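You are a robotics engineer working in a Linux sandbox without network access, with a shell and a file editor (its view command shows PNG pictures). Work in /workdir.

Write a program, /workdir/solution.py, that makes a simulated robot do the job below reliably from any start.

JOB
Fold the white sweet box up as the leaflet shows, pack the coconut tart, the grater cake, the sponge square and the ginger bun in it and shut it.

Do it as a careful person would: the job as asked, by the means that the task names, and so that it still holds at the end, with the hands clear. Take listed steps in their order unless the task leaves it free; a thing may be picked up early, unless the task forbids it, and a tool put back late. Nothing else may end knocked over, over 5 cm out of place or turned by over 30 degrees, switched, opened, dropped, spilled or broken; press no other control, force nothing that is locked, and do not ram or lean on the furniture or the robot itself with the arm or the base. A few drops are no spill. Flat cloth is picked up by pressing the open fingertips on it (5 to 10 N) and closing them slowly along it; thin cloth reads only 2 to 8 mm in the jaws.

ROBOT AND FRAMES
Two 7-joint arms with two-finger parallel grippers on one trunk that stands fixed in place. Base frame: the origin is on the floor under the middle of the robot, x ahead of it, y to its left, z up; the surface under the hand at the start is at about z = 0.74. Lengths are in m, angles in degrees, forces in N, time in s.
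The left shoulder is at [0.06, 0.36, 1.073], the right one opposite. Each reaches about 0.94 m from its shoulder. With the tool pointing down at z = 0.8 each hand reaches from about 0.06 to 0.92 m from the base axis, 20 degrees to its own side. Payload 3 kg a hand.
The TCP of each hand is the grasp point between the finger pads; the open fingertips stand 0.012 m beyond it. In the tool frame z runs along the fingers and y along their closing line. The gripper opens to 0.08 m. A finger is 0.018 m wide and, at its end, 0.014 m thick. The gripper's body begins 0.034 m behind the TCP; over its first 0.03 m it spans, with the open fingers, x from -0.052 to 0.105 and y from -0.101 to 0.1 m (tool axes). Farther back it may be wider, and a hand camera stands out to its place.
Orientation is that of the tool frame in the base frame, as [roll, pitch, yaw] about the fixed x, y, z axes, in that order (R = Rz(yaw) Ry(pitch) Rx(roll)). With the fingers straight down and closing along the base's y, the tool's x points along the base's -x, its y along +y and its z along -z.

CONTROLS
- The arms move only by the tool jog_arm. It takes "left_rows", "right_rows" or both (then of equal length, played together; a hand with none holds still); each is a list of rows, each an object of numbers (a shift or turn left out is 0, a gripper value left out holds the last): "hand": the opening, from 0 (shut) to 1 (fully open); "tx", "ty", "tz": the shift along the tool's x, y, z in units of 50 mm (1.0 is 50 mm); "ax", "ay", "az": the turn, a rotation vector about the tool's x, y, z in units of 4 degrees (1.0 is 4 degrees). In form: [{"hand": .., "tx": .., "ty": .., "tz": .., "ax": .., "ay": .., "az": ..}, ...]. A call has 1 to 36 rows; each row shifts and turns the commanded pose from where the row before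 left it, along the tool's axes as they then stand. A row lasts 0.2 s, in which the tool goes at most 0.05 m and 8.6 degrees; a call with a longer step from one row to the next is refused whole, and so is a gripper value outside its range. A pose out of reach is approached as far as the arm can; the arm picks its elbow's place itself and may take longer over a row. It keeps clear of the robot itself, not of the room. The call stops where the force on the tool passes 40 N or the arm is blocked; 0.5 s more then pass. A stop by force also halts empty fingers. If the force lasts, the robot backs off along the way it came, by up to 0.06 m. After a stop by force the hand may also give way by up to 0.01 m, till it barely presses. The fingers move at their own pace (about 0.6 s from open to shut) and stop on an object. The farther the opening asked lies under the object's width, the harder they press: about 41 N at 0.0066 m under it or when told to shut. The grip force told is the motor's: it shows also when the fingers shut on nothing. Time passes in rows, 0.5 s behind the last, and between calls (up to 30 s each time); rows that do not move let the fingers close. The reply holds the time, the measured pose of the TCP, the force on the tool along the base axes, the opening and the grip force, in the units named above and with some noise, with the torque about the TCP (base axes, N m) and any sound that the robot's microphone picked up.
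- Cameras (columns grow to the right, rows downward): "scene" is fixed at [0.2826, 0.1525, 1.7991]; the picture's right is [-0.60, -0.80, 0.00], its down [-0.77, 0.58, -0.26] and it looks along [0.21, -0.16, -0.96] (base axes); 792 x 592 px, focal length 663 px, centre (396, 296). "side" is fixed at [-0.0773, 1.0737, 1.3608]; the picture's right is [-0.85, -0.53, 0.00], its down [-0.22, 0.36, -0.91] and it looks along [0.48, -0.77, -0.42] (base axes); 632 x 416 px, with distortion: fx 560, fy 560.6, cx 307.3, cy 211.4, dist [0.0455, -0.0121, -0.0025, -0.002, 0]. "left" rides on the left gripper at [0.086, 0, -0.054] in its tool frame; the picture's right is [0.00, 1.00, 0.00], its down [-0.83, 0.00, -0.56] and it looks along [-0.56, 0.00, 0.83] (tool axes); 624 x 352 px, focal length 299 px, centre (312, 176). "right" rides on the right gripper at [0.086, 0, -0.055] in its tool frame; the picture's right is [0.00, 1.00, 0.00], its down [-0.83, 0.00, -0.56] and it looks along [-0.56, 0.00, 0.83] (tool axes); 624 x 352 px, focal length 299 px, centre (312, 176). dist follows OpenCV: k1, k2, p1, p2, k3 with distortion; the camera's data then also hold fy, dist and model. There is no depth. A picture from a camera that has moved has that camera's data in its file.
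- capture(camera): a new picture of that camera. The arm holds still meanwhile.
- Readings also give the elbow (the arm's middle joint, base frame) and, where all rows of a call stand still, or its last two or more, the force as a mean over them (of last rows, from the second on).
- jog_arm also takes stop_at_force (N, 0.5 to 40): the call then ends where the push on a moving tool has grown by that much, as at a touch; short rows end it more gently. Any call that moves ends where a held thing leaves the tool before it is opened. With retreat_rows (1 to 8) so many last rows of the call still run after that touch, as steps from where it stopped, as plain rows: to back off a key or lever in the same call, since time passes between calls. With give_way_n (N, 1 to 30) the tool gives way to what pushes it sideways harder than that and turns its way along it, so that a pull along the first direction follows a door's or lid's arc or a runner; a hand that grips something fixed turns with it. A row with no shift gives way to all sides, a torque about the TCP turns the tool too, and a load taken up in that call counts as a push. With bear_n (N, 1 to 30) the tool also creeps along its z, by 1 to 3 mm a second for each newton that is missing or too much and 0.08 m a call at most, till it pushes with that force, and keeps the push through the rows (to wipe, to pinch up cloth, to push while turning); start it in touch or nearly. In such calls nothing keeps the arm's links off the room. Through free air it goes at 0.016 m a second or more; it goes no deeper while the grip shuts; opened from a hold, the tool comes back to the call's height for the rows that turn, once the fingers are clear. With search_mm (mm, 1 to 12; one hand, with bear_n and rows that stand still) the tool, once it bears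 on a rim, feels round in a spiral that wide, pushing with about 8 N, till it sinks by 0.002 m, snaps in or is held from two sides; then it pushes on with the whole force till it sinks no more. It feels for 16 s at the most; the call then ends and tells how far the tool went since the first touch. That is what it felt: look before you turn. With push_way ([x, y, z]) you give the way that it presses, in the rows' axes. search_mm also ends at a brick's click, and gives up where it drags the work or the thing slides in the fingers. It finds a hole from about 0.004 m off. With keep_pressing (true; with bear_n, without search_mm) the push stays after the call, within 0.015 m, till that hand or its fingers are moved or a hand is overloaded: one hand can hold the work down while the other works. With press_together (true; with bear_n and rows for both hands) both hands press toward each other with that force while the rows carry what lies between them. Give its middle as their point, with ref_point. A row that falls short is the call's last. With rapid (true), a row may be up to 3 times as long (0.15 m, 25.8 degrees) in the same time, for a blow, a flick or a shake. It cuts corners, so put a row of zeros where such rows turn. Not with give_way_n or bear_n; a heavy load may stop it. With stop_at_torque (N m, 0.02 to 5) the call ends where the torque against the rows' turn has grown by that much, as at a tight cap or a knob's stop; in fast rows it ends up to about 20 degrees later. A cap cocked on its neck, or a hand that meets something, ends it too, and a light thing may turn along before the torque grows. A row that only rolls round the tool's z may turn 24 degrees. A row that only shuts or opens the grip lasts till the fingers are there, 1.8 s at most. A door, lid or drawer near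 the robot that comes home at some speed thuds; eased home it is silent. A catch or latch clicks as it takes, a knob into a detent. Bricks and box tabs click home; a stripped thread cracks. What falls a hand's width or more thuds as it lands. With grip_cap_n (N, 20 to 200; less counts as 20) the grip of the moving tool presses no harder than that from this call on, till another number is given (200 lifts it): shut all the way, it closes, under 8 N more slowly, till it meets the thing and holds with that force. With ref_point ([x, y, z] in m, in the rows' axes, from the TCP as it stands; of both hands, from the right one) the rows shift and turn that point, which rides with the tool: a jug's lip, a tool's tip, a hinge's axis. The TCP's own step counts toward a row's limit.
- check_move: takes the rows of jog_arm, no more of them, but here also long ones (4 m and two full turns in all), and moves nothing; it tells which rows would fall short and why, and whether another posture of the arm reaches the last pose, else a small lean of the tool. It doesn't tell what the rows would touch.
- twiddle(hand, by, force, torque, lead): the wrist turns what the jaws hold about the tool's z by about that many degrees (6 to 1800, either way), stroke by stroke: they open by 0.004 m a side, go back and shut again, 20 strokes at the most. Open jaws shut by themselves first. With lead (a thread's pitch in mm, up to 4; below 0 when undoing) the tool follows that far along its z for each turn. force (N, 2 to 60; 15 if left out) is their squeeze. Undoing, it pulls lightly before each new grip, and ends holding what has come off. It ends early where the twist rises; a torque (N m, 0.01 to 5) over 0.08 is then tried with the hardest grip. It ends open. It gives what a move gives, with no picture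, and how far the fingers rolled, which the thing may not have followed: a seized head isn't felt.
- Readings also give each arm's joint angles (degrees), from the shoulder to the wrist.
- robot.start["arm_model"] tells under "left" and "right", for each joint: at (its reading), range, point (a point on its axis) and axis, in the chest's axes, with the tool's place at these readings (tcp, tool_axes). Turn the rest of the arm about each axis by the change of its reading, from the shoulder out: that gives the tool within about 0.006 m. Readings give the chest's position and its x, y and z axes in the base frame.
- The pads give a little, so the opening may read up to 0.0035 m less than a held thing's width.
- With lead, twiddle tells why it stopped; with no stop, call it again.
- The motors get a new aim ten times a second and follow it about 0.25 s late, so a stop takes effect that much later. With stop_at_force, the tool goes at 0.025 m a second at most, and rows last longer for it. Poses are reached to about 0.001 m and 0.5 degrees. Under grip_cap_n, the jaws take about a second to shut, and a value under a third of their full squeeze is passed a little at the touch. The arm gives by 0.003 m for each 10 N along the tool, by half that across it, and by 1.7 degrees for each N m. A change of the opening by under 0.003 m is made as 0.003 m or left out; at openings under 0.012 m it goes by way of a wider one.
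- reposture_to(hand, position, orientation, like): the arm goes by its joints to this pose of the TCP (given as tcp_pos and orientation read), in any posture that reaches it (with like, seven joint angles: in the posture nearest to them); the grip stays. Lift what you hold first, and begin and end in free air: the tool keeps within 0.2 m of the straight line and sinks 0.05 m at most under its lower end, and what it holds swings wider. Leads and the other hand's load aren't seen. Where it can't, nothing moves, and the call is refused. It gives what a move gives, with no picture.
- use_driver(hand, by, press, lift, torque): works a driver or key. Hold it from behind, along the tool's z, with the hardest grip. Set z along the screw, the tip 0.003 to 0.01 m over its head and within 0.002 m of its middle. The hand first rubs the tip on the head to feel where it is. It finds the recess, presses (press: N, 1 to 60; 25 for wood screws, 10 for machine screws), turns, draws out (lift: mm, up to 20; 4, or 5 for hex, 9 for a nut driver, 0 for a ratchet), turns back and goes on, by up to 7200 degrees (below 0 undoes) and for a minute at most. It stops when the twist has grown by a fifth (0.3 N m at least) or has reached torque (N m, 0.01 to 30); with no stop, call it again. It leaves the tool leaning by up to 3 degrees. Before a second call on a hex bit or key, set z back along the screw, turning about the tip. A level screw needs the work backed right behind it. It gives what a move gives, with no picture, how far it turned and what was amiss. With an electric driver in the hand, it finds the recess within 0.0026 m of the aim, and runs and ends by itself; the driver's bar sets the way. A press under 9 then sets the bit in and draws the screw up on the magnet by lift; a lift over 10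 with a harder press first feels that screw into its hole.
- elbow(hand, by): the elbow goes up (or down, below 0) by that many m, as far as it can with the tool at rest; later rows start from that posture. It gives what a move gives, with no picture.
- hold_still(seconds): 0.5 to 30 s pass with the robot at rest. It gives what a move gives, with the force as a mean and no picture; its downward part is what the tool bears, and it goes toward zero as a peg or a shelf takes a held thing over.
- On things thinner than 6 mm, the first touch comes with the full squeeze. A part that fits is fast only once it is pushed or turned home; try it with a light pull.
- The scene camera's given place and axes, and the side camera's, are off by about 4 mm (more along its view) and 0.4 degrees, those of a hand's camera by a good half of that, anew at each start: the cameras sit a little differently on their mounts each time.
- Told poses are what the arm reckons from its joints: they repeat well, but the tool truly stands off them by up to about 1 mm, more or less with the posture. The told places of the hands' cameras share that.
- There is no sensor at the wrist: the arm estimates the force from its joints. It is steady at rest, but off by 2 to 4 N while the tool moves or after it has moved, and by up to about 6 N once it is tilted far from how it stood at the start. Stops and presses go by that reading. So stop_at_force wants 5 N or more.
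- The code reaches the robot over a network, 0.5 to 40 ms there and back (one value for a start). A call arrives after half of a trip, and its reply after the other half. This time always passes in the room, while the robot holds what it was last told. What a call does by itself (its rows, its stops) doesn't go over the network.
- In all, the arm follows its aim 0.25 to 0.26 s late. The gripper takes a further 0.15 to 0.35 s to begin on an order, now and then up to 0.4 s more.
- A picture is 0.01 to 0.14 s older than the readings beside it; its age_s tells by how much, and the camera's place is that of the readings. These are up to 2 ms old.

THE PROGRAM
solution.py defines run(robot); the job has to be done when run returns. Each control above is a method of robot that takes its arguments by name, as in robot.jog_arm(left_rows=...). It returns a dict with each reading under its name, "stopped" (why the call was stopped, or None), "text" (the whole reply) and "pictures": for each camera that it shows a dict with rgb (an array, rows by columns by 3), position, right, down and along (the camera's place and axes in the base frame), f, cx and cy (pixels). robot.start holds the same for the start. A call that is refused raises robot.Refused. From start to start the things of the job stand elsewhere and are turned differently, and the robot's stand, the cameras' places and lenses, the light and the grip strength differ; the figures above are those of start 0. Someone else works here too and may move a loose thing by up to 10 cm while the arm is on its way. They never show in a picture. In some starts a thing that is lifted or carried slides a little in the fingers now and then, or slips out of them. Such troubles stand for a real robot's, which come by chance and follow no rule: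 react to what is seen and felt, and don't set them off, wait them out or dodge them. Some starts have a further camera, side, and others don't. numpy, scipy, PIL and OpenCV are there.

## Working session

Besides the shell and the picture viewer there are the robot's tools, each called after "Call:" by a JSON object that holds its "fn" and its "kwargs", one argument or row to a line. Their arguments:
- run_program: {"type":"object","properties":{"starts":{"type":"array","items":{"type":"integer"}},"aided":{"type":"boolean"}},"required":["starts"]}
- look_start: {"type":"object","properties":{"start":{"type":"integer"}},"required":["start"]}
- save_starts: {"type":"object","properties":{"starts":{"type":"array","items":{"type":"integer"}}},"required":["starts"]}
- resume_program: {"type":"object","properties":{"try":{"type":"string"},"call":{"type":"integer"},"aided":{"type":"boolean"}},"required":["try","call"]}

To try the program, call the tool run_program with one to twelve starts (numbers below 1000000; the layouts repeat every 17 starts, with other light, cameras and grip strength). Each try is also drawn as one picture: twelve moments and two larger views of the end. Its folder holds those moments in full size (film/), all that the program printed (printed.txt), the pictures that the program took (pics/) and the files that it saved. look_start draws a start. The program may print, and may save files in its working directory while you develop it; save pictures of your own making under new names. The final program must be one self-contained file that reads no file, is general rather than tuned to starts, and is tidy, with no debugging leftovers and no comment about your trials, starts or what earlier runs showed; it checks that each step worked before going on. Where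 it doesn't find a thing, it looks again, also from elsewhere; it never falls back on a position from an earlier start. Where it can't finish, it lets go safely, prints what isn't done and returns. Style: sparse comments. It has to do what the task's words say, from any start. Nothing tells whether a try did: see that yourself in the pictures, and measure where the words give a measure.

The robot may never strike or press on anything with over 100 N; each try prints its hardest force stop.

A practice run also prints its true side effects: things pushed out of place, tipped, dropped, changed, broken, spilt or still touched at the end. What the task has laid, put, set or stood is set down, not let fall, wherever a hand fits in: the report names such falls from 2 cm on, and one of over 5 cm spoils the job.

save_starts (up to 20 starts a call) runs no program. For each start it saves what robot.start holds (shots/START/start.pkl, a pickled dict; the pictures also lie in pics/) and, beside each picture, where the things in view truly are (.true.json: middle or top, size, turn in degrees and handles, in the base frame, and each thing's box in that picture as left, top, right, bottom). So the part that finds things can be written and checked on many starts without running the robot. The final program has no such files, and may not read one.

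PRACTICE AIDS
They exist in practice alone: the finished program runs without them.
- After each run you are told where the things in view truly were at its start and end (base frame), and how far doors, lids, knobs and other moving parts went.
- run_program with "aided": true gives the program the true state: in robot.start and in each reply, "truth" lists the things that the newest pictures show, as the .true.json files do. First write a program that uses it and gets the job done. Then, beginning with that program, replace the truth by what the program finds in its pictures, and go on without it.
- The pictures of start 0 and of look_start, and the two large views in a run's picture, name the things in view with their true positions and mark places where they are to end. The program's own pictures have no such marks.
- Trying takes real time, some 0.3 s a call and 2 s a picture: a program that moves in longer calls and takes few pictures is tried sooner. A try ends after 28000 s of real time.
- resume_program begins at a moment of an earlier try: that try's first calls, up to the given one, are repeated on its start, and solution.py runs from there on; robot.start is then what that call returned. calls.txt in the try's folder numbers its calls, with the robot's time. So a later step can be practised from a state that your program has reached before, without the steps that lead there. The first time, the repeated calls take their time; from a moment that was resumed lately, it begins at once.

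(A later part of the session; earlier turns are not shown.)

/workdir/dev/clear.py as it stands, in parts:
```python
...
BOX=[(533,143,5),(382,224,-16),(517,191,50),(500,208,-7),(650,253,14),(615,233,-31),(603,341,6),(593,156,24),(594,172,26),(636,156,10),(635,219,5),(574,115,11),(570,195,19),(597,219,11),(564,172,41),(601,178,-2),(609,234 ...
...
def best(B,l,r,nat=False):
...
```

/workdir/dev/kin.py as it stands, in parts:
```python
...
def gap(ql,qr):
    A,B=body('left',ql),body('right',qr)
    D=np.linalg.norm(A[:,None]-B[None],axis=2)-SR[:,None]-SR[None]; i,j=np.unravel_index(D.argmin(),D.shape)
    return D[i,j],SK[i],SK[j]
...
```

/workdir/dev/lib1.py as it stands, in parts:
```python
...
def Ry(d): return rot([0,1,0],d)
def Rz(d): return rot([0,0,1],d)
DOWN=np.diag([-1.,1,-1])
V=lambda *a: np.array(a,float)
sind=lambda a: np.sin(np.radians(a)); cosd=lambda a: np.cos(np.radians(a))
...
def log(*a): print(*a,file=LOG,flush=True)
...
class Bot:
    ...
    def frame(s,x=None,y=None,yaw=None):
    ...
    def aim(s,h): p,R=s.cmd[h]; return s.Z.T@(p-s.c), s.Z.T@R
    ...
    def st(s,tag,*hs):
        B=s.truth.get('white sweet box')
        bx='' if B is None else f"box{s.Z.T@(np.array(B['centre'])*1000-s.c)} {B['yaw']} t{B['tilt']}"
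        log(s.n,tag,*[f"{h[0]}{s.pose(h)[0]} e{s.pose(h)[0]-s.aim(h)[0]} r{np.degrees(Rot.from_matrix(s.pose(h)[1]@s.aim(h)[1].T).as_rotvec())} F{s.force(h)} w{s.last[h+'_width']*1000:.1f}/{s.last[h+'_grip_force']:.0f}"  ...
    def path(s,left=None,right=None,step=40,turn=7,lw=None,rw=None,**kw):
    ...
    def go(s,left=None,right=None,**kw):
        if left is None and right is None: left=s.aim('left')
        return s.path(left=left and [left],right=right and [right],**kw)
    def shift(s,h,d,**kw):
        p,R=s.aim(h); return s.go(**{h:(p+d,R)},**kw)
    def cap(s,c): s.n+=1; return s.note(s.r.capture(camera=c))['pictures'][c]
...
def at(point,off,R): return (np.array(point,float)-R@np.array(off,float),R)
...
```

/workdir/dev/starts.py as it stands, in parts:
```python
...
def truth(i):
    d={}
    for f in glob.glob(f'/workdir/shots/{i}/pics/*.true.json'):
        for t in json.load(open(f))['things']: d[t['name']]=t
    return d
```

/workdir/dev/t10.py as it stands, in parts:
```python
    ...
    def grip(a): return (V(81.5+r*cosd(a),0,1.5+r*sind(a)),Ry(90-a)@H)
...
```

```bash
cd /workdir; cat > dev/t14.py <<'E'
T=lambda yaw,lean=0: Rz(yaw)@Ry(lean)@DOWN
def ang(b,k): return b.truth['white sweet box '+k]['now']
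def main(b):
    b.frame(500.2,208,-7.3)
    def both(u,z,lean):
        return dict(left=at((u,10,z),(-8.7,0,12),T(180,-lean)),right=at((-u,-10,z),(-8.7,0,12),T(0,-lean)))
    p,R=b.aim('left')
    b.go(left=(V(145,100,200),T(-90)),lw=80)
    b.go(left=(V(145,30,150),T(-179)))
    def many(L,**kw):
        L=[both(*x) for x in L]; b.path(left=[x['left'] for x in L],right=[x['right'] for x in L],**kw)
    many([(140,80,-12)],lw=80,rw=80); many([(135,6,-12)]); many([(135,0.3,-12)],step=2); b.st('down','left','right')
    many([(126,0.3,-12)],step=2); b.st('sq4','left','right')
    many([(126,20,-12)],step=4); b.st('up','left','right'); b.cap('side')
    for u in (124,122,120,118,116):
        many([(u,20,-12)],step=1); b.st(f'sq{130-u}','left','right')
    b.cap('side')
    many([(110,26,0),(98,33,10),(83,36,20)],step=8); b.st('90','left','right')
    many([(81.5+38*cosd(a),1.5+38*sind(a),22) for a in (100,110,120,130,136)],step=8); b.st('136','left','right')
    many([(81.5+38*cosd(a),1.5+38*sind(a),22) for a in (120,100)]+[(95,45,22)],step=15); b.st('rel','left','right')
    many([(110,90,15)]); b.cap('side'); b.st('end')
E
cat dev/lib1.py dev/t14.py > solution.py
cat > /tmp/s3.py <<'E'
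import sys; sys.path.insert(0,'/workdir/dev')
from clear import *
T=lambda yaw,lean=0: Rz(yaw)@Ry(lean)@DOWN
for u,z,lean in ((125,0,-12),(110,26,0),(83,36,20),(54,28,22),(54,28,30)):
    l=at((u,10,z),(-8.7,0,12),T(180,-lean)); r=at((-u,-10,z),(-8.7,0,12),T(0,-lean))
    print(f'{u,z,lean}'.ljust(18),' '.join(f'{best(B,l,r):4.0f}' for B in BOX))
    print(f'{"   nat":18}',' '.join(f'{best(B,l,r,1):4.0f}' for B in BOX))
print(l,r)
E
python3 /tmp/s3.py
```

```text
(125, 0, -12)        12   -4   65   -7  -99  -99  -99   28   28  -16  -16   12   12   -3   60   -9  -99
   nat              -48   -9   60  -33  -99  -99  -99  -16  -16  -61  -70  -46  -29  -62   28  -52  -99
(110, 26, 0)         32   48  119   45    9  -99  -99   57   57   24    8   32   43   24   88    8   26
   nat                6   46   32   20  -19  -99  -99   14   15  -13  -17    4    8   -1   24  -11   14
(83, 36, 20)        116  116  116  116   79  -99  -99  116  116   79   75  116  116  116  116   81   62
   nat              101  112  116  110   68  -99  -99  104  105   65   57  100  111   88  116   70   60
(54, 28, 22)         64   64   64   64   64  -99  -99   64   64   64   64   64   64   64   64   64  -99
   nat               64   64   64   64   49  -99  -99   64   64   45   44   64   64   64   64   53  -99
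(54, 28, 30)         85   85   85   85   85  -99  -99   85   85  -99   85   85   85   85   85   85  -99
   nat               85   85   85   85   85  -99  -99   85   85  -99   75   85   85   85   85   85  -99
(array([67.5, 10. , 34. ]), array([[ 0.9, -0. , -0.5],
       [-0. , -1. ,  0. ],
       [-0.5,  0. , -0.9]])) (array([-67.5, -10. ,  34. ]), array([[-0.9,  0. ,  0.5],
       [ 0. ,  1. ,  0. ],
       [-0.5,  0. , -0.9]]))
```

```bash
cd /workdir; ls runs; for r in 011 012; do echo == $r; cat runs/${r}*/log.txt 2>/dev/null | cut -c1-190 | head -30; cat runs/${r}*/printed.txt | cut -c1-190 | head -30; done; ls -la dev/t[5-9].py; cat dev/t7.py | head -50
```

```text
002_start3
003_start3
004_start3
005_start3
006_start3
007_start3
008_start3
009_start3
010_start3
011_start3
012_start3
013_start3
014_start3
015_start3
016_start3
017_start3
018_start3
019_start3
020_start3
021_start3
== 011
frame 500.2 208 -7.3
3 press l[92.9 -0.4 13.8] e[ 0.4 -0.4  5.8] r[-0.   1.1 -0. ] F[ 0.   2.8 18.3] w79.9/0  box[-0.2 -0.   1. ] -7.0 t0
[  30.4 1022.1   30. ]
4 pinch l[93.3 -0.6 14.7] e[ 0.8 -0.6  6.7] r[-0.1  0.  -0. ] F[-2.5  0.6 17.4] w0.0/34  box[-10.5   1.7   1. ] -8.0 t0
5 tilt10 l[89.  -0.6 16.8] e[-0.1 -0.6  0.1] r[-0.3  0.2  0.1] F[2.1 2.1 2.2] w0.0/34  box[-11.6   2.5   1. ] -8.0 t0
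6 tilt22 l[81.8  0.8 24.4] e[ 0.   0.8 -1. ] r[-0.1  0.3  0.2] F[ 2.   0.8 -0.9] w0.0/34  box[-11.6   2.5   2. ] -8.0 t0
7 tilt34 l[71.8  0.1 31.3] e[-0.   0.1  0.1] r[ 0.  -0.1 -0. ] F[1.8 1.7 1.3] w0.0/34  box[-11.6   2.5   2. ] -8.0 t0
10 open l[76.4 -0.9 40.3] e[ 4.6 -0.9  9.1] r[-0.3 -0.3  0. ] F[ 9.6  2.5 20.3] w77.2/0  box[-22.7   2.1   1. ] -9.0 t0
11 rel  box[-25.8   2.7   1. ] -9.0 t0
12 rel  box[-25.8   2.7   1. ] -9.0 t0
frame 475.0 214.0 -9.27
== 012
frame 500.2 208 -7.3
3 press l[93.6 -0.2 13.4] e[ 0.2 -0.2  5.7] r[ 0.1 -0.2  0.1] F[-3.5  3.  17.1] w79.9/0  box[0.8 0.1 1. ] -7.0 t0
[ 12.5 374.6  10. ]
4 w74 l[94.4 -0.6 13.4] e[ 1.  -0.6  5.7] r[ 0.1 -0.1  0.1] F[-0.5  2.6 15.6] w74.2/1  box[-1.2 -0.2  1. ] -7.0 t0
5   th2 l[93.4 -0.7 16.5] e[ 0.9 -0.7  5.7] r[-0.1  0.8  0.1] F[ 0.7  2.2 16.1] w74.2/1  box[-1.2 -0.2  1. ] -7.0 t0
6 w71 l[92.7 -0.7 16.3] e[ 0.3 -0.7  5.5] r[-0.1  0.7  0.1] F[ 0.1  1.8 15.5] w71.3/1  box[-0.2 -0.   1. ] -7.0 t0
7   th7 l[91.4 -0.7 19.7] e[-0.4 -0.7  4.8] r[-0.   0.8  0.1] F[-2.1  2.  14.2] w71.3/0  box[-0.2 -0.   1. ] -7.0 t0
8 w68 l[91.9 -0.9 19.6] e[ 0.  -0.9  4.7] r[-0.1  0.7 -0. ] F[-1.7 -0.2 14.6] w68.3/0  box[ 1.9 -0.8  1. ] -7.0 t0
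9   th11.5 l[90.6 -0.8 23.2] e[-0.2 -0.8  4.9] r[0.1 0.8 0.1] F[-1.2  0.8 13.6] w68.3/0  box[ 1.9 -0.8  1. ] -7.0 t0
-rw-r--r-- 1 agent agent 1234 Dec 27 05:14 dev/t5.py
-rw-r--r-- 1 agent agent 1638 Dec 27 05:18 dev/t6.py
-rw-r--r-- 1 agent agent  989 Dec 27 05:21 dev/t7.py
-rw-r--r-- 1 agent agent 1598 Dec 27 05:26 dev/t8.py
-rw-r--r-- 1 agent agent  871 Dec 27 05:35 dev/t9.py
def main(b):
    b.frame(550,180,10)
    b.go(left=(V(0,330,250),DOWN),right=(V(0,-250,250),DOWN))
    def q(tag,h): log(tag,h,b.last[h+'_joint angles'],b.pose(h)[0]-b.aim(h)[0])
    for R in (DOWN,Rz(-90)@DOWN,Rx(20)@Rz(-90)@DOWN,Rx(40)@Rz(-90)@DOWN,Ry(30)@Rx(40)@Rz(-90)@DOWN,Ry(30)@DOWN,Ry(-25)@DOWN,Rx(40)@DOWN,Rz(90)@DOWN,DOWN):
        b.go(right=(V(0,-40,100),R)); q('a','right')
        b.path(right=[b.aim('right')]*10); q('  still','right')
    b.note(b.r.elbow(hand='right',by=-0.08)); q('elbow','right'); log(b.last['text'])
    b.path(right=[b.aim('right')]*10); q('  still','right')
    b.shift('right',V(0,-60,0)); q('  sh','right');b.shift('right',V(0,60,0)); q('  sh','right')
    b.go(right=(V(0,-350,250),DOWN))
    for R in (DOWN,Rz(-90)@DOWN,Rx(-20)@Rz(-90)@DOWN,Rx(-40)@Rz(-90)@DOWN,Ry(30)@Rx(-40)@Rz(-90)@DOWN,Ry(30)@DOWN,Ry(-25)@DOWN,Rx(-40)@DOWN,Rz(90)@DOWN,DOWN):
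        b.go(left=(V(0,40,100),R)); q('a','left')
    log(b.r.check_move(left_rows=[dict(ty=-8)]))
```

```bash
cd /workdir; cat > dev/t15.py <<'E'
H=Rz(-90)@DOWN
def ang(b,k): return b.truth['white sweet box '+k]['now']
def main(b):
    b.frame(500.2,208,-7.3)
    b.go(left=(V(90,0,150),H),lw=80)
    def pose(ub,zb,w,D,s=1):
        """outer pad corner at (ub,zb); inner finger on the card, pressed D deep"""
        t=np.degrees(np.arcsin((3-zb)/(w+14*(zb>3))))
        p,R=at((ub,0,zb),(0,w/2,12),Ry(t)@H)
        return p-V(0,0,D),Ry(t-0.24*D)@H
    def edge(a): return 81.5+48.5*cosd(a)+1.5*sind(a),48.5*sind(a)
    def stroke(D,plan,bias,z0=0,a0=0):
        w=80; u0=edge(a0)[0]+2.5
        b.go(left=pose(u0,-1,w,-8),lw=80); b.go(left=pose(u0,-1,w,D),step=3); b.st('press','left')
        for a,w2 in plan:
            ue,ze=edge(a); zb=max(-1,ze-z0-1)
            if a>a0: b.go(left=pose(ue-bias,zb,w,D),step=2,turn=2); b.st(f' a{a}','left')
            if w2!=w:
                w=w2; b.go(left=pose(ue-bias,zb,w,D),lw=w); b.st(f' w{w}','left')
        b.grip('left',80); b.shift('left',V(0,0,D+4),step=3); b.shift('left',V(8,0,50)); b.st('rel'); b.frame()
    stroke(7,[(0,74),(0,70),(7,66.5),(14,63),(21,59.5),(28,56)],1.5)
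    b.cap('side')
E
cat dev/lib1.py dev/t15.py > solution.py
```

```text
(no output)
```

Call:
{"fn": "run_program", "kwargs": {
  "starts": [3],
  "aided": true
}}

```text
start 3: the program ran to its end; ended at 22 s after 17 calls; force stops 0; side effects: none; picture: runs/022_start3/film.png
truly, at the start (base frame, m): white sweet box middle [0.5, 0.208, 0.741], turned -7.0 degrees; coconut tart middle [0.635, -0.133, 0.762], turned 162.0 degrees; white sweet box inside top [0.501, 0.21, 0.743], turned -7.0 degrees; grater cake middle [0.609, -0.211, 0.762], turned 166.0 degrees; sponge square middle [0.583, -0.288, 0.762], turned 157.0 degrees; ginger bun middle [0.557, -0.366, 0.762], turned 162.0 degrees; cooling board middle [0.596, -0.249, 0.746], turned 162.0 degrees; white sweet box right side middle [0.606, 0.195, 0.741], turned to 0.0 degrees (shut 90.0, open 0.0); white sweet box right back ear middle [0.62, 0.304, 0.741], turned to 0.0 degrees (shut 90.0, open 0.0); white sweet box right front ear middle [0.592, 0.083, 0.741], turned to -0.0 degrees (shut 90.0, open 0.0); leaflet middle [0.872, 0.054, 0.873], turned -83.0 degrees; white sweet box back wall middle [0.514, 0.318, 0.741], turned to -0.0 degrees (shut 90.0, open 0.0); white sweet box front wall middle [0.486, 0.098, 0.741], turned to -0.0 degrees (shut 90.0, open 0.0); white sweet box wall top middle [0.483, 0.07, 0.741], turned to -0.0 degrees (shut 90.0, open 0.0); white sweet box right lid wing middle [0.623, 0.415, 0.741], turned to 0.0 degrees (shut 90.0, open 0.0); white sweet box inner wall middle [0.48, 0.043, 0.741], turned to 0.0 degrees (shut 90.0, open 0.0)
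truly, at the end (base frame, m): white sweet box middle [0.499, 0.208, 0.742], turned -8.0 degrees; coconut tart middle [0.635, -0.133, 0.762], turned 162.0 degrees; white sweet box inside top [0.499, 0.21, 0.743], turned -8.0 degrees; grater cake middle [0.609, -0.211, 0.762], turned 166.0 degrees; sponge square middle [0.583, -0.288, 0.762], turned 157.0 degrees; ginger bun middle [0.557, -0.366, 0.762], turned 162.0 degrees; white sweet box right side middle [0.604, 0.194, 0.742], turned to 0.2 degrees (shut 90.0, open 0.0); white sweet box right back ear middle [0.619, 0.304, 0.742], turned to 0.2 degrees (shut 90.0, open 0.0); white sweet box right front ear middle [0.589, 0.083, 0.742], turned to 0.0 degrees (shut 90.0, open 0.0); white sweet box back wall middle [0.514, 0.319, 0.742], turned to -0.0 degrees (shut 90.0, open 0.0); white sweet box front wall middle [0.484, 0.098, 0.742], turned to 0.0 degrees (shut 90.0, open 0.0); white sweet box wall top middle [0.48, 0.07, 0.742], turned to 0.0 degrees (shut 90.0, open 0.0); white sweet box inner wall middle [0.476, 0.043, 0.742], turned to -0.0 degrees (shut 90.0, open 0.0); white sweet box left side middle [0.394, 0.223, 0.742], turned to 0.2 degrees (shut 90.0, open 0.0); white sweet box right lid wing middle [0.624, 0.414, 0.742], turned to 0.1 degrees (shut 90.0, open 0.0); white sweet box left back ear middle [0.409, 0.332, 0.742], turned to 0.1 degrees (shut 90.0, open 0.0)
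truly, parts that move: white sweet box right side turns from 90 (shut) to 0 (open) degrees: 0 at the start, 0 to 0.2 on the way, 0.2 at the end; white sweet box right back ear turns from 90 (shut) to 0 (open) degrees: 0 at the start, 0 to 0.2 on the way, 0.2 at the end; white sweet box right front ear turns from 90 (shut) to 0 (open) degrees: -0 at the start, -0 to -0 on the way, 0 at the end; white sweet box back wall turns from 90 (shut) to 0 (open) degrees: -0 at the start, -0 to 0.1 on the way, -0 at the end; white sweet box front wall turns from 90 (shut) to 0 (open) degrees: -0 at the start, -0 to 0.1 on the way, 0 at the end; white sweet box wall top turns from 90 (shut) to 0 (open) degrees: -0 at the start, -0 to -0 on the way, 0 at the end; white sweet box right lid wing turns from 90 (shut) to 0 (open) degrees: 0 at the start, 0 to 0.1 on the way, 0.1 at the end; white sweet box inner wall turns from 90 (shut) to 0 (open) degrees: 0 at the start, 0 to 0 on the way, -0 at the end
```

```bash
cd /workdir; cat $(ls -d runs/* | tail -1)/log.txt
```

```text
frame 500.2 208 -7.3
3 press l[93.8 -0.2 13.4] e[ 0.6 -0.2  7.4] r[0.1 0.5 0. ] F[-4.6  2.1 18.6] w79.9/0  box[0.8 0.1 1. ] -7.0 t0
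4  w74 l[94.1 -0.2 13.5] e[ 1.9 -0.2  7.5] r[0.1 0.2 0. ] F[-1.4  1.9 17.7] w75.9/8  box[1.8 0.2 1. ] -7.0 t0
5  w70 l[95.8 -0.2 13.5] e[ 1.6 -0.2  7.5] r[0.1 0.3 0. ] F[-1.2  1.4 17.7] w70.0/0  box[-0.2 -0.   1. ] -7.0 t0
6  a7 l[94.6 -0.3 16.2] e[ 1.5 -0.3  7.1] r[-0.2  0.7  0.1] F[ 2.   1.7 15.1] w70.0/0  box[-0.2 -0.   1. ] -7.0 t0
7  w66.5 l[94.2 -0.3 15.8] e[-0.6 -0.3  6.7] r[-0.1  1.2 -0. ] F[-4.1  1.9 17.3] w67.3/2  box[0.8 0.1 1. ] -7.0 t0
8  a14 l[93.2 -0.3 18.5] e[ 0.  -0.3  6. ] r[-0.3  1.1 -0. ] F[-1.1  1.8 14.4] w67.0/1  box[0.8 0.1 1. ] -7.0 t0
9  w63 l[94.5 -0.8 18.6] e[-0.4 -0.8  6.1] r[ 0.2  0.8 -0.1] F[-3.6  2.1 15. ] w63.4/2  box[ 3.9 -0.5  1. ] -7.0 t0
10  a21 l[92.9 -0.8 21.8] e[ 0.1 -0.8  6.1] r[-0.2  1.  -0. ] F[-1.5 -0.2 12. ] w63.4/0  box[ 3.9 -0.5  1. ] -7.0 t0
11  w59.5 l[93.5 -0.7 21.7] e[-0.8 -0.7  5.9] r[0.1 0.8 0. ] F[-3.4  0.4 12.8] w59.4/1  box[ 5.9 -0.3  1. ] -7.0 t0
12  a28 l[91.6 -0.6 25.2] e[-0.1 -0.6  6.4] r[-0.1  0.6 -0. ] F[-1.2  1.9 12.4] w59.1/0  box[ 5.9 -0.3  1. ] -7.0 t0
13  w56 l[92.9 -0.7 24.6] e[-0.4 -0.7  5.8] r[-0.2  0.7 -0. ] F[-3.9  1.7 13.7] w56.4/1  box[8.9 0.1 1. ] -7.0 t0
16 rel  box[-1.2 -0.2  2. ] -8.0 t0
frame 499.0 208.0 -7.91
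```

```bash
cd /workdir; cat > dev/t15.py <<'E'
H=Rz(-90)@DOWN
def ang(b,k): return b.truth['white sweet box '+k]['now']
def main(b):
    b.frame(500.2,208,-7.3)
    b.go(left=(V(90,0,150),H),lw=80)
    def pose(ub,zb,w,D,s=1):
        t=np.degrees(np.arcsin((3-zb)/(w+14*(zb>3))))
        p,R=at((ub,0,zb),(0,w/2,12),Ry(t)@H)
        return p-V(0,0,D),Ry(t-0.2*D)@H
    def edge(a): return 81.5+48.5*cosd(a)+1.5*sind(a),48.5*sind(a)
    def stroke(D,plan,bias,z0=0,a0=0):
        w=80; u0=edge(a0)[0]+2.5; log('stroke',D,bias)
        b.go(left=pose(u0,-1,w,-8),lw=80); b.go(left=pose(u0,-1,w,D),step=3); b.st('press','left')
        for a,w2 in plan:
            ue,ze=edge(a); zb=max(-1,ze-z0-1)
            if a>a0: b.go(left=pose(ue-bias,zb,w,D),step=2,turn=2); b.st(f' a{a}','left'); a0=a
            if w2!=w:
                w=w2; b.go(left=pose(ue-bias,zb,w,D),lw=w); b.st(f' w{w}','left')
        b.grip('left',80); b.shift('left',V(0,0,D+4),step=3); b.shift('left',V(8,0,50)); b.st('rel'); b.frame()
    for D,bias in ((8,4),(8,7)):
        stroke(D,[(0,73),(0,69.5),(7,66),(14,62.5),(21,59),(28,59)],bias)
        if ang(b,'right side')>3: break
    b.cap('side')
E
cat dev/lib1.py dev/t15.py > solution.py
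```

```text
(no output)
```

Call:
{"fn": "run_program", "kwargs": {
  "starts": [3],
  "aided": true
}}

```text
start 3: the program ran to its end; ended at 40 s after 30 calls; force stops 0; side effects: none; picture: runs/023_start3/film.png
truly, at the start (base frame, m): white sweet box middle [0.5, 0.208, 0.741], turned -7.0 degrees; coconut tart middle [0.635, -0.133, 0.762], turned 162.0 degrees; white sweet box inside top [0.501, 0.21, 0.743], turned -7.0 degrees; grater cake middle [0.609, -0.211, 0.762], turned 166.0 degrees; sponge square middle [0.583, -0.288, 0.762], turned 157.0 degrees; ginger bun middle [0.557, -0.366, 0.762], turned 162.0 degrees; cooling board middle [0.596, -0.249, 0.746], turned 162.0 degrees; white sweet box right side middle [0.606, 0.195, 0.741], turned to 0.0 degrees (shut 90.0, open 0.0); white sweet box right back ear middle [0.62, 0.304, 0.741], turned to 0.0 degrees (shut 90.0, open 0.0); white sweet box right front ear middle [0.592, 0.083, 0.741], turned to -0.0 degrees (shut 90.0, open 0.0); leaflet middle [0.872, 0.054, 0.873], turned -83.0 degrees; white sweet box back wall middle [0.514, 0.318, 0.741], turned to -0.0 degrees (shut 90.0, open 0.0); white sweet box front wall middle [0.486, 0.098, 0.741], turned to -0.0 degrees (shut 90.0, open 0.0); white sweet box wall top middle [0.483, 0.07, 0.741], turned to -0.0 degrees (shut 90.0, open 0.0); white sweet box right lid wing middle [0.623, 0.415, 0.741], turned to 0.0 degrees (shut 90.0, open 0.0); white sweet box inner wall middle [0.48, 0.043, 0.741], turned to 0.0 degrees (shut 90.0, open 0.0)
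truly, at the end (base frame, m): white sweet box middle [0.485, 0.211, 0.741], turned -9.0 degrees; coconut tart middle [0.635, -0.133, 0.762], turned 162.0 degrees; white sweet box inside top [0.485, 0.213, 0.743], turned -9.0 degrees; grater cake middle [0.609, -0.211, 0.762], turned 166.0 degrees; sponge square middle [0.583, -0.288, 0.762], turned 157.0 degrees; ginger bun middle [0.557, -0.366, 0.762], turned 162.0 degrees; white sweet box right side middle [0.59, 0.195, 0.742], turned to 1.3 degrees (shut 90.0, open 0.0); white sweet box right back ear middle [0.606, 0.304, 0.742], turned to 0.3 degrees (shut 90.0, open 0.0); white sweet box right front ear middle [0.572, 0.084, 0.742], turned to 0.0 degrees (shut 90.0, open 0.0); white sweet box back wall middle [0.501, 0.321, 0.741], turned to 0.0 degrees (shut 90.0, open 0.0); white sweet box front wall middle [0.468, 0.101, 0.742], turned to 0.0 degrees (shut 90.0, open 0.0); white sweet box wall top middle [0.463, 0.073, 0.742], turned to 0.0 degrees (shut 90.0, open 0.0); white sweet box inner wall middle [0.459, 0.046, 0.742], turned to -0.0 degrees (shut 90.0, open 0.0); white sweet box left side middle [0.38, 0.227, 0.742], turned to 0.2 degrees (shut 90.0, open 0.0); white sweet box right lid wing middle [0.613, 0.414, 0.742], turned to 0.1 degrees (shut 90.0, open 0.0); white sweet box left back ear middle [0.397, 0.337, 0.742], turned to 0.4 degrees (shut 90.0, open 0.0)
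truly, parts that move: white sweet box right side turns from 90 (shut) to 0 (open) degrees: 0 at the start, 0 to 1.4 on the way, 1.3 at the end; white sweet box right back ear turns from 90 (shut) to 0 (open) degrees: 0 at the start, 0 to 0.3 on the way, 0.3 at the end; white sweet box right front ear turns from 90 (shut) to 0 (open) degrees: -0 at the start, -0 to -0 on the way, 0 at the end; white sweet box back wall turns from 90 (shut) to 0 (open) degrees: -0 at the start, -0 to 0.2 on the way, 0 at the end; white sweet box front wall turns from 90 (shut) to 0 (open) degrees: -0 at the start, -0 to 0.3 on the way, 0 at the end; white sweet box wall top turns from 90 (shut) to 0 (open) degrees: -0 at the start, -0 to -0 on the way, 0 at the end; white sweet box right lid wing turns from 90 (shut) to 0 (open) degrees: 0 at the start, 0 to 0.1 on the way, 0.1 at the end; white sweet box inner wall turns from 90 (shut) to 0 (open) degrees: 0 at the start, 0 to 0 on the way, -0 at the end
```

```bash
cd /workdir; cat $(ls -d runs/* | tail -1)/log.txt
```

```text
frame 500.2 208 -7.3
stroke 8 4
3 press l[93.5  0.3 13.4] e[0.4 0.3 8.4] r[0.1 0.4 0. ] F[-5.1  1.8 20.7] w79.9/0  box[0.8 0.1 1. ] -7.0 t0
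4  w73 l[93.7  0.3 13.4] e[3.5 0.3 8.4] r[-0.   0.3  0.1] F[ 3.8  1.1 17.8] w74.2/6  box[0.8 0.1 1. ] -7.0 t0
5  w69.5 l[94.1  0.2 13.6] e[2.1 0.2 8.6] r[-0.   0.2  0.1] F[ 1.6  1.7 18.6] w69.6/2  box[-1.2 -0.2  1. ] -7.0 t0
6  a7 l[92.9  0.2 15.9] e[2.1 0.2 7.8] r[-0.1  0.9  0.1] F[ 1.8  3.9 18.8] w69.3/0 RS=1.4 box[-1.2 -0.2  1. ] -7.0 t0
7  w66 l[92.4  0.  15.8] e[-0.1  0.   7.7] r[-0.1  1.2 -0. ] F[-4.1  2.6 20.4] w66.7/2 RS=1.4 box[-1.2 -0.2  1. ] -7.0 t0
8  a14 l[91.4  0.1 18.5] e[0.5 0.1 7. ] r[-0.2  0.9 -0. ] F[-1.2  2.9 15.8] w66.3/1 RS=1.4 box[-1.2 -0.2  1. ] -7.0 t0
9  w62.5 l[92.  -0.1 18.2] e[-0.7 -0.1  6.7] r[-0.2  1.3 -0.1] F[-3.8  2.9 16.8] w62.7/2 RS=1.3 box[1.8 0.2 1. ] -7.0 t0
10  a21 l[90.3 -0.2 21.5] e[-0.2 -0.2  6.8] r[ 0.   0.9 -0.2] F[-1.2  2.4 14.6] w62.4/0 RS=1.3 box[1.8 0.2 1. ] -7.0 t0
11  w59 l[91.7 -0.5 21.3] e[-0.4 -0.5  6.5] r[-0.   1.1  0.1] F[-4.3  2.8 15.8] w59.7/1 RS=1.3 box[ 3.9 -0.5  1. ] -7.0 t0
12  a28 l[89.8 -0.5 24.7] e[ 0.4 -0.5  6.9] r[-0.2  1.  -0. ] F[-2.7  3.7 14. ] w59.4/0 RS=1.3 box[ 3.9 -0.5  1. ] -7.0 t0
15 rel RS=1.3 box[-4.2 -0.5  1. ] -8.0 t0
frame 496.0 208.0 -7.91
stroke 8 7
17 press l[93.8 -0.6 13.2] e[ 0.6 -0.6  8.2] r[-0.   0.3  0.2] F[-2.9  3.2 21.2] w79.9/0 RS=1.3 box[0. 0. 1.] -8.0 t0
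18  w73 l[92.4 -0.5 13.5] e[ 5.2 -0.5  8.5] r[-0.   0.2  0.2] F[ 8.9  1.9 16.3] w76.2/13 RS=1.1 box[1.  0.1 1. ] -8.0 t0
19  w69.5 l[91.9 -0.4 13.5] e[ 2.9 -0.4  8.5] r[-0.   0.1  0.3] F[ 0.6  2.  17.9] w70.0/0 RS=1.3 box[-9.3  1.7  1. ] -8.0 t0
20  a7 l[90.6 -0.2 16.2] e[ 2.8 -0.2  8.1] r[-0.2  0.7  0.3] F[ 5.3  1.5 15.5] w69.3/0 RS=1.3 box[-9.3  1.7  1. ] -8.0 t0
21  w66 l[90.1 -0.5 15.6] e[ 0.6 -0.5  7.5] r[-0.2  1.3  0.2] F[-1.9  2.4 17.8] w66.7/2 RS=1.3 box[-9.2  0.7  1. ] -8.0 t0
22  a14 l[88.5 -0.6 18.6] e[ 0.6 -0.6  7.1] r[-0.3  0.9  0.2] F[ 1.6  2.8 14.2] w66.3/0 RS=1.3 box[-9.2  0.7  1. ] -8.0 t0
23  w62.5 l[88.8 -0.9 18.3] e[-0.9 -0.9  6.8] r[0.2 1.3 0.2] F[-3.3  2.1 16.3] w62.7/2 RS=1.3 box[-7.2  1.   1. ] -8.0 t0
24  a21 l[87.1 -0.5 21.3] e[-0.3 -0.5  6.6] r[-0.1  1.   0.2] F[-1.9  2.5 15.5] w62.0/0 RS=1.3 box[-7.2  1.   1. ] -8.0 t0
25  w59 l[88.  -0.6 21.2] e[-1.1 -0.6  6.4] r[-0.2  1.   0.1] F[-4.4 -0.2 17.2] w59.4/0 RS=1.3 box[-4.2  1.4  1. ] -8.0 t0
26  a28 l[86.6 -0.6 24.5] e[ 0.2 -0.6  6.7] r[-0.   0.8  0.1] F[-1.1 -0.5 14.5] w59.1/0 RS=1.3 box[-4.2  1.4  1. ] -8.0 t0
29 rel RS=1.3 box[-11.3   1.5   1. ] -9.0 t0
frame 485.0 211.0 -8.8
```

```bash
cd /workdir; cat > dev/t15.py <<'E'
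H=Rz(-90)@DOWN
def ang(b,k): return b.truth['white sweet box '+k]['now']
def main(b):
    b.frame(500.2,208,-7.3)
    b.go(left=(V(90,0,150),H),lw=80)
    def pose(ub,zb,w,D,s=1):
        t=np.degrees(np.arcsin((3-zb)/(w+14*(zb>3))))
        p,R=at((ub,0,zb),(0,w/2,12),Ry(t)@H)
        return p-V(0,0,D),Ry(t-0.15*D)@H
    def edge(a): return 81.5+48.5*cosd(a)+1.5*sind(a),48.5*sind(a)
    def stroke(D,w0,w,bias,tops):
        u0=130+1.5; log('stroke',D,w0,w,bias)
        b.go(left=pose(u0+4,-1,w0,-8),lw=w0); b.go(left=pose(u0+4,-1,w0,-1.5),step=3);  b.go(left=pose(u0-2.5,-1,w0,-1.5),step=2); b.st('touch','left')
        u0-=2.5
        b.go(left=pose(u0,-1,w0,D),step=3); b.st('press','left')
        b.go(left=pose(u0-bias,-1,w,D),lw=w); b.st(f' w{w}','left')
        for a in tops:
            ue,ze=edge(a); b.go(left=pose(ue-130+u0-bias,ze-1,w,D),step=2,turn=2); b.st(f' a{a}','left')
        b.grip('left',70); b.shift('left',V(0,0,D+4),step=3); b.shift('left',V(8,0,50)); b.st('rel'); b.frame()
    for D,w0,w,bias in ((10,62,56,4),(10,62,58,4),(10,50,44,4)):
        stroke(D,w0,w,bias,(6,12,18,26))
        if ang(b,'right side')>4: break
    b.cap('side')
E
cat dev/lib1.py dev/t15.py > solution.py
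```

```text
(no output)
```

Call:
{"fn": "run_program", "kwargs": {
  "starts": [3],
  "aided": true
}}

```text
start 3: the program ran to its end; ended at 10 s after 7 calls; force stops 1, the hardest at 40 N; side effects: sweet box is still touched; picture: runs/024_start3/film.png
truly, at the start (base frame, m): white sweet box middle [0.5, 0.208, 0.741], turned -7.0 degrees; coconut tart middle [0.635, -0.133, 0.762], turned 162.0 degrees; white sweet box inside top [0.501, 0.21, 0.743], turned -7.0 degrees; grater cake middle [0.609, -0.211, 0.762], turned 166.0 degrees; sponge square middle [0.583, -0.288, 0.762], turned 157.0 degrees; ginger bun middle [0.557, -0.366, 0.762], turned 162.0 degrees; cooling board middle [0.596, -0.249, 0.746], turned 162.0 degrees; white sweet box right side middle [0.606, 0.195, 0.741], turned to 0.0 degrees (shut 90.0, open 0.0); white sweet box right back ear middle [0.62, 0.304, 0.741], turned to 0.0 degrees (shut 90.0, open 0.0); white sweet box right front ear middle [0.592, 0.083, 0.741], turned to -0.0 degrees (shut 90.0, open 0.0); leaflet middle [0.872, 0.054, 0.873], turned -83.0 degrees; white sweet box back wall middle [0.514, 0.318, 0.741], turned to -0.0 degrees (shut 90.0, open 0.0); white sweet box front wall middle [0.486, 0.098, 0.741], turned to -0.0 degrees (shut 90.0, open 0.0); white sweet box wall top middle [0.483, 0.07, 0.741], turned to -0.0 degrees (shut 90.0, open 0.0); white sweet box right lid wing middle [0.623, 0.415, 0.741], turned to 0.0 degrees (shut 90.0, open 0.0); white sweet box inner wall middle [0.48, 0.043, 0.741], turned to 0.0 degrees (shut 90.0, open 0.0)
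truly, at the end (base frame, m): white sweet box middle [0.497, 0.209, 0.741], turned -7.0 degrees; coconut tart middle [0.635, -0.133, 0.762], turned 162.0 degrees; white sweet box inside top [0.497, 0.21, 0.743], turned -7.0 degrees; grater cake middle [0.609, -0.211, 0.762], turned 166.0 degrees; sponge square middle [0.583, -0.288, 0.762], turned 157.0 degrees; ginger bun middle [0.557, -0.366, 0.762], turned 162.0 degrees; white sweet box right side middle [0.602, 0.195, 0.742], turned to 0.6 degrees (shut 90.0, open 0.0); white sweet box right back ear middle [0.616, 0.305, 0.742], turned to 0.3 degrees (shut 90.0, open 0.0); white sweet box right front ear middle [0.587, 0.083, 0.742], turned to 0.0 degrees (shut 90.0, open 0.0); white sweet box front wall middle [0.482, 0.098, 0.742], turned to 0.1 degrees (shut 90.0, open 0.0); white sweet box back wall middle [0.511, 0.319, 0.742], turned to 0.0 degrees (shut 90.0, open 0.0); white sweet box wall top middle [0.479, 0.071, 0.742], turned to -0.0 degrees (shut 90.0, open 0.0); white sweet box inner wall middle [0.475, 0.043, 0.742], turned to -0.0 degrees (shut 90.0, open 0.0); white sweet box left side middle [0.392, 0.222, 0.742], turned to -0.0 degrees (shut 90.0, open 0.0); white sweet box right lid wing middle [0.621, 0.415, 0.742], turned to 0.0 degrees (shut 90.0, open 0.0); white sweet box left back ear middle [0.406, 0.332, 0.742], turned to 0.0 degrees (shut 90.0, open 0.0)
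truly, parts that move: white sweet box right side turns from 90 (shut) to 0 (open) degrees: 0 at the start, 0 to 0.6 on the way, 0.6 at the end; white sweet box right back ear turns from 90 (shut) to 0 (open) degrees: 0 at the start, 0 to 0.3 on the way, 0.3 at the end; white sweet box right front ear turns from 90 (shut) to 0 (open) degrees: -0 at the start, -0 to -0 on the way, 0 at the end; white sweet box back wall turns from 90 (shut) to 0 (open) degrees: -0 at the start, -0 to -0 on the way, 0 at the end; white sweet box front wall turns from 90 (shut) to 0 (open) degrees: -0 at the start, -0 to 0.1 on the way, 0.1 at the end; white sweet box wall top turns from 90 (shut) to 0 (open) degrees: -0 at the start, -0 to -0 on the way, -0 at the end; white sweet box right lid wing turns from 90 (shut) to 0 (open) degrees: 0 at the start, 0 to 0 on the way, 0 at the end; white sweet box inner wall turns from 90 (shut) to 0 (open) degrees: 0 at the start, 0 to 0 on the way, -0 at the end
```

```bash
cd /workdir; cat $(ls -d runs/* | tail -1)/log.txt
```

```text
frame 500.2 208 -7.3
stroke 10 62 56 4
4 touch l[99.4 -0.4 14.8] e[ 0.5 -0.4  0.3] r[ 0.1 -0.2  0.1] F[3.3 0.9 1.2] w62.0/0  box[-0.2 -0.   2. ] -7.0 t0
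5 press l[100.5  -0.5  13.2] e[ 1.6 -0.5 10.2] r[ 0.1 -0.1  0.1] F[-5.1  1.1 24. ] w62.0/0  box[-0.2 -0.   1. ] -7.0 t0
6 STOP stopped in row 1 (left hand): the force on the tool passed its limit at 40 N (the readings are from after the stop); the commanded pose is now the measured one
6 halt l[100.5  -0.2  13.5] e[0. 0. 0.] r[0. 0. 0.] F[2.6 0.5 2.5] w59.7/0 r[  99.6 -492.4  269.6] e[ 0.1 -0.1  0. ] r[0. 0. 0.] F[ 1.4  0.2 -0.7] w79.9/0  box[-3.3  0.6  1. ] -7.0 t0
```

```bash
cd /workdir; cat >> dev/lib1.py <<'E'
T=lambda yaw,lean=0: Rz(yaw)@Ry(lean)@DOWN
def ang(b,k): return b.truth['white sweet box '+k]['now']
E
cat > dev/t16.py <<'E'
HS={1:'left',-1:'right'}
def tip(s,u,v,z,lean,face=1):
    """face=1: the inner x edge of the tip at (s*u,v,z); -1: outer edge"""
    return at((s*u,v,z),(s*8.7*face,0,12),T(0,s*lean))
def tilt(b,s,top,v=-20):
    h,l=HS[s],HS[-s]
    b.go(**{h:tip(s,100,v,70,15,-1),l:tip(-s,138,v,70,0)},**{h[0]+'w':60,l[0]+'w':10})
    b.go(**{h:tip(s,100,v,22,15,-1),l:tip(-s,136,v,8,0)},step=25)
    b.go(**{h:tip(s,100,v,-4,15,-1),l:tip(-s,135,v,0.2,0)},step=3); b.st('hold',h,l)
    def e(a,sq): return tip(-s,(211.5-sq)*cosd(a)-81.5+1.5*sind(a),v,0.2+(211.5-sq)*sind(a),0)
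    b.go(**{l:e(0,5)},step=2); b.st('sq',h,l)
    b.path(**{l:[e(a,5) for a in (2,5,9)]},step=6); b.st('9',h,l)
    b.path(**{l:[e(a,4) for a in (15,22,29,top)]},step=10); b.st('top',h,l); b.cap('side')
    b.path(**{l:[e(a,3) for a in (29,22,15,8,3)]+[e(1,-8)]},step=20); b.st('down',h,l)
    b.go(**{h:tip(s,100,v,70,15,-1),l:tip(-s,138,v,70,0)}); b.st('rel'); b.frame()
def main(b):
    b.frame(500.2,208,-7.3)
    b.go(left=(V(145,50,200),DOWN))
    tilt(b,-1,36); tilt(b,1,36)
    def many(L,**kw): b.path(left=[tip(1,u,-15,z,l) for u,z,l in L],right=[tip(-1,u,-25,z,l) for u,z,l in L],**kw)
    many([(140,60,5)],lw=70,rw=70); many([(136,5,5)],step=20)
    def f(a):
        C=V(81.5+48.5*cosd(a)+1.5*sind(a),1.5+48.5*sind(a)-1.5*cosd(a)); lean=np.interp(a,(15,90,136),(5,20,28))
        d=np.interp(a,(15,45,80),(7,9,12))
        if a<=90-lean: return (C[0]-d*sind(lean)-1.5,C[1]-d*cosd(lean),lean)
        return (C[0]-d*cosd(a)-1.5,C[1]-d*sind(a),lean)
    many([f(a) for a in (15,22,30,38,45)],step=6); b.st('45','left','right')
    many([f(a) for a in (55,65,75,90)],step=8); b.st('90','left','right')
    many([f(a) for a in (100,110,120,128,134)],step=8); b.st('134','left','right'); b.cap('side')
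    many([f(a) for a in (120,105,90,80)]+[(100,45,20),(110,90,15)],step=15); b.st('rel','left','right'); b.cap('side')
E
cat dev/lib1.py dev/t16.py > solution.py
```

```text
(no output)
```

Call:
{"fn": "run_program", "kwargs": {
  "starts": [3],
  "aided": true
}}

```text
start 3: the program ran to its end; ended at 31 s after 19 calls; force stops 1, the hardest at 40 N; side effects: sweet box right side is still touched; picture: runs/025_start3/film.png
truly, at the start (base frame, m): white sweet box middle [0.5, 0.208, 0.741], turned -7.0 degrees; coconut tart middle [0.635, -0.133, 0.762], turned 162.0 degrees; white sweet box inside top [0.501, 0.21, 0.743], turned -7.0 degrees; grater cake middle [0.609, -0.211, 0.762], turned 166.0 degrees; sponge square middle [0.583, -0.288, 0.762], turned 157.0 degrees; ginger bun middle [0.557, -0.366, 0.762], turned 162.0 degrees; cooling board middle [0.596, -0.249, 0.746], turned 162.0 degrees; white sweet box right side middle [0.606, 0.195, 0.741], turned to 0.0 degrees (shut 90.0, open 0.0); white sweet box right back ear middle [0.62, 0.304, 0.741], turned to 0.0 degrees (shut 90.0, open 0.0); white sweet box right front ear middle [0.592, 0.083, 0.741], turned to -0.0 degrees (shut 90.0, open 0.0); leaflet middle [0.872, 0.054, 0.873], turned -83.0 degrees; white sweet box back wall middle [0.514, 0.318, 0.741], turned to -0.0 degrees (shut 90.0, open 0.0); white sweet box front wall middle [0.486, 0.098, 0.741], turned to -0.0 degrees (shut 90.0, open 0.0); white sweet box wall top middle [0.483, 0.07, 0.741], turned to -0.0 degrees (shut 90.0, open 0.0); white sweet box right lid wing middle [0.623, 0.415, 0.741], turned to 0.0 degrees (shut 90.0, open 0.0); white sweet box inner wall middle [0.48, 0.043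, 0.741], turned to 0.0 degrees (shut 90.0, open 0.0)
truly, at the end (base frame, m): white sweet box middle [0.502, 0.208, 0.741], turned -7.0 degrees; coconut tart middle [0.635, -0.133, 0.762], turned 162.0 degrees; white sweet box inside top [0.503, 0.21, 0.743], turned -7.0 degrees; grater cake middle [0.609, -0.211, 0.762], turned 166.0 degrees; sponge square middle [0.583, -0.288, 0.762], turned 157.0 degrees; ginger bun middle [0.557, -0.366, 0.762], turned 162.0 degrees; white sweet box right side middle [0.608, 0.195, 0.741], turned to -0.0 degrees (shut 90.0, open 0.0); white sweet box left side middle [0.397, 0.222, 0.742], turned to 0.5 degrees (shut 90.0, open 0.0); white sweet box right front ear middle [0.593, 0.084, 0.742], turned to 0.1 degrees (shut 90.0, open 0.0); white sweet box left front ear middle [0.383, 0.11, 0.742], turned to 0.1 degrees (shut 90.0, open 0.0); white sweet box front wall middle [0.488, 0.098, 0.742], turned to 0.2 degrees (shut 90.0, open 0.0); white sweet box right back ear middle [0.621, 0.305, 0.742], turned to 0.1 degrees (shut 90.0, open 0.0); white sweet box left back ear middle [0.411, 0.332, 0.742], turned to 0.1 degrees (shut 90.0, open 0.0); white sweet box wall top middle [0.485, 0.07, 0.742], turned to -0.0 degrees (shut 90.0, open 0.0); white sweet box back wall middle [0.516, 0.319, 0.741], turned to 0.0 degrees (shut 90.0, open 0.0); white sweet box inner wall middle [0.481, 0.043, 0.742], turned to -0.0 degrees (shut 90.0, open 0.0)
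truly, parts that move: white sweet box right side turns from 90 (shut) to 0 (open) degrees: 0 at the start, 0 to 1.1 on the way, -0 at the end; white sweet box right back ear turns from 90 (shut) to 0 (open) degrees: 0 at the start, 0 to 0.1 on the way, 0.1 at the end; white sweet box right front ear turns from 90 (shut) to 0 (open) degrees: -0 at the start, -0 to 0.1 on the way, 0.1 at the end; white sweet box back wall turns from 90 (shut) to 0 (open) degrees: -0 at the start, -0 to 0.1 on the way, 0 at the end; white sweet box front wall turns from 90 (shut) to 0 (open) degrees: -0 at the start, -0 to 0.3 on the way, 0.2 at the end; white sweet box wall top turns from 90 (shut) to 0 (open) degrees: -0 at the start, -0 to -0 on the way, -0 at the end; white sweet box right lid wing turns from 90 (shut) to 0 (open) degrees: 0 at the start, 0 to 0 on the way, 0 at the end; white sweet box inner wall turns from 90 (shut) to 0 (open) degrees: 0 at the start, 0 to 0 on the way, -0 at the end
```

```bash
cd /workdir; cat $(ls -d runs/* | tail -1)/log.txt
```

```text
frame 500.2 208 -7.3
4 hold r[-93.5 -19.   16.8] e[1.2 1.  7. ] r[ 0.1 -0.  -0.1] F[ 0.5 -3.1 14.2] w60.1/0 l[143.3 -20.1  12. ] e[-0.4 -0.1 -0.2] r[ 0.  -0.1  0.2] F[2.1 1.  2. ] w9.9/0  box[0.8 0.1 2. ] -7.0 t0
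5 sq r[-95.5 -18.3  16.7] e[-0.7  1.7  6.9] r[ 0.1  0.1 -0.1] F[-1.9 -2.5 12.6] w60.1/1 l[137.  -19.1  13.4] e[3.3 0.9 1.2] r[ 0.  -0.6  0.2] F[12.6  1.7  0.4] w10.2/0  box[-1.3  0.8  2. ] -7.0 t0
6 9 r[-95.7 -18.2  16.7] e[-1.   1.8  6.9] r[ 0.1  0.1 -0.2] F[-1.9 -1.9 12.3] w60.1/1 l[131.2 -20.   44.1] e[-0.2  0.  -0.4] r[ 0.  -0.1  0.3] F[ 1.5 -0.   0.1] w9.9/0 RS=1.1 box[-1.3  0.8  2. ] -7.0 t0
7 top r[-95.5 -18.2  16.7] e[-0.8  1.8  6.9] r[ 0.1  0.1 -0.1] F[-1.5 -1.5 12.3] w60.1/1 l[ 95.4 -20.1 133.6] e[-0.5 -0.1 -0.6] r[ 0.  -0.2  0.3] F[ 1.5 -0.3 -1.8] w9.9/0 RS=1.1 box[-1.3  0.8  2. ] -7.0 t0
9 down r[-95.5 -18.1  16.7] e[-0.8  1.9  6.9] r[ 0.1  0.1 -0.1] F[-1.8 -1.2 12.3] w60.1/1 l[146.7 -20.2  15.6] e[-0.  -0.2 -0.4] r[ 0.  -0.1  0.2] F[-0.2  1.4  1.5] w9.9/0 RS=1.0 box[-1.4  1.8  2. ] -7.0 t0
10 rel RS=1.0 box[-1.3  0.8  2. ] -7.0 t0
frame 499.0 209.0 -7.22
13 hold l[ 94.7 -20.6  16.4] e[ 0.  -0.6  6.6] r[ 0.1 -0.4  0.1] F[-4.2  2.2 17. ] w59.7/0 r[-143.4  -20.4   12.2] e[ 0.3 -0.4 -0. ] r[ 0.2 -0.  -0.2] F[3.1 1.7 2.4] w10.2/0  box[0. 0. 2.] -7.0 t0
14 sq l[ 97.2 -20.8  16.5] e[ 2.5 -0.8  6.7] r[ 0.  -0.6  0. ] F[ 0.2  1.4 14.6] w59.7/0 r[-136.4  -20.2   12.1] e[-2.7 -0.2 -0.1] r[ 0.   0.2 -0.2] F[-6.9  1.1  4.7] w10.6/0  box[3.  0.4 2. ] -7.0 t0
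15 9 l[ 98.  -20.8  16.5] e[ 3.3 -0.8  6.7] r[ 0.  -0.7  0.1] F[ 2.4  1.1 13.4] w59.7/0 r[-130.5  -20.6   43.9] e[ 0.8 -0.6 -0.6] r[ 0.2 -0.  -0.2] F[ 0.4 -0.  -1.2] w10.2/0  box[ 3.1 -0.6  2. ] -7.0 t0
16 top l[ 98.  -20.8  16.5] e[ 3.3 -0.8  6.7] r[ 0.  -0.7  0.1] F[ 2.3  0.8 13.6] w59.7/0 r[-112.1  -20.6  104.5] e[-16.2  -0.6 -29.7] r[ 0.2 -0.  -0.2] F[-0.2  2.8 -1.3] w10.2/0  box[ 3.1 -0.6  2. ] -7.0 t0
18 STOP stopped in row 10 (right hand): the force on the tool passed its limit at 40 N (the readings are from after the stop); the commanded pose is now the measured one
18 halt l[ 98.  -20.8  16.8] e[ 3.3 -0.8  7. ] r[ 0.  -0.7  0.1] F[1.6 0.8 0.5] w59.7/0 r[-150.2  -19.8   12.1] e[0. 0. 0.] r[0. 0. 0.] F[0.4 1.1 1.2] w10.6/1  box[ 3.1 -0.6  1. ] -7.0 t0
```

```bash
cd /workdir; tail -5 runs/025_start3/calls.txt | cut -c1-300; python3 - <<'E'
import sys,json; sys.path.insert(0,'dev')
from kin import *
for l in open('runs/025_start3/q.jsonl'):
    d=json.loads(l); print(d['n'],d['stop'],[round(float(x)) for x in gap(np.array(d['left_joint angles']),np.array(d['right_joint angles']))],d['right_joint angles'])
E
```

```text
15 26.6 s jog_arm
16 28.9 s jog_arm
17 28.9 s capture
18 31.3 s jog_arm
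19 31.3 s capture
1 None [317, 4, 7] [4.9, -6.9, 3.0, 136.3, 0.5, 50.6, 7.7]
2 None [54, 4, 5] [48.3, 37.7, 12.8, 104.7, -36.6, 37.7, 94.8]
3 None [57, 4, 5] [50.0, 43.3, 10.3, 102.9, -39.1, 33.8, 97.3]
4 None [59, 4, 5] [50.8, 45.8, 9.3, 101.5, -39.7, 32.6, 98.1]
5 None [53, 4, 5] [50.8, 45.9, 9.4, 101.5, -39.6, 32.6, 98.1]
6 None [52, 4, 5] [50.8, 45.9, 9.5, 101.4, -39.6, 32.7, 98.1]
7 None [63, 4, 5] [50.8, 45.9, 9.5, 101.4, -39.6, 32.7, 98.1]
9 None [63, 4, 5] [50.8, 45.9, 9.4, 101.4, -39.6, 32.6, 98.1]
10 None [53, 4, 5] [48.9, 37.7, 12.0, 104.8, -36.1, 37.2, 94.3]
11 None [50, 4, 5] [41.4, 38.1, 22.5, 106.4, -21.6, 39.6, 83.8]
12 None [70, 4, 5] [42.7, 45.9, 20.4, 103.7, -25.6, 35.0, 86.0]
13 None [66, 4, 5] [43.0, 46.7, 19.9, 103.4, -25.9, 34.3, 86.2]
14 None [61, 4, 5] [42.5, 47.1, 20.0, 102.5, -25.6, 34.9, 85.2]
15 None [38, 4, 5] [41.2, 43.3, 21.2, 103.8, -24.1, 37.2, 83.9]
16 None [-6, 4, 5] [38.3, 37.3, 23.5, 103.8, -20.6, 43.0, 80.2]
18 stopped in row 10 (right hand): the force on the tool passed its limit at 40 N (the readings are from after the stop); the commanded pose is now the measured one [72, 4, 5] [43.3, 46.5, 20.1, 103.8, -26.2, 34.4, 87.0]
```

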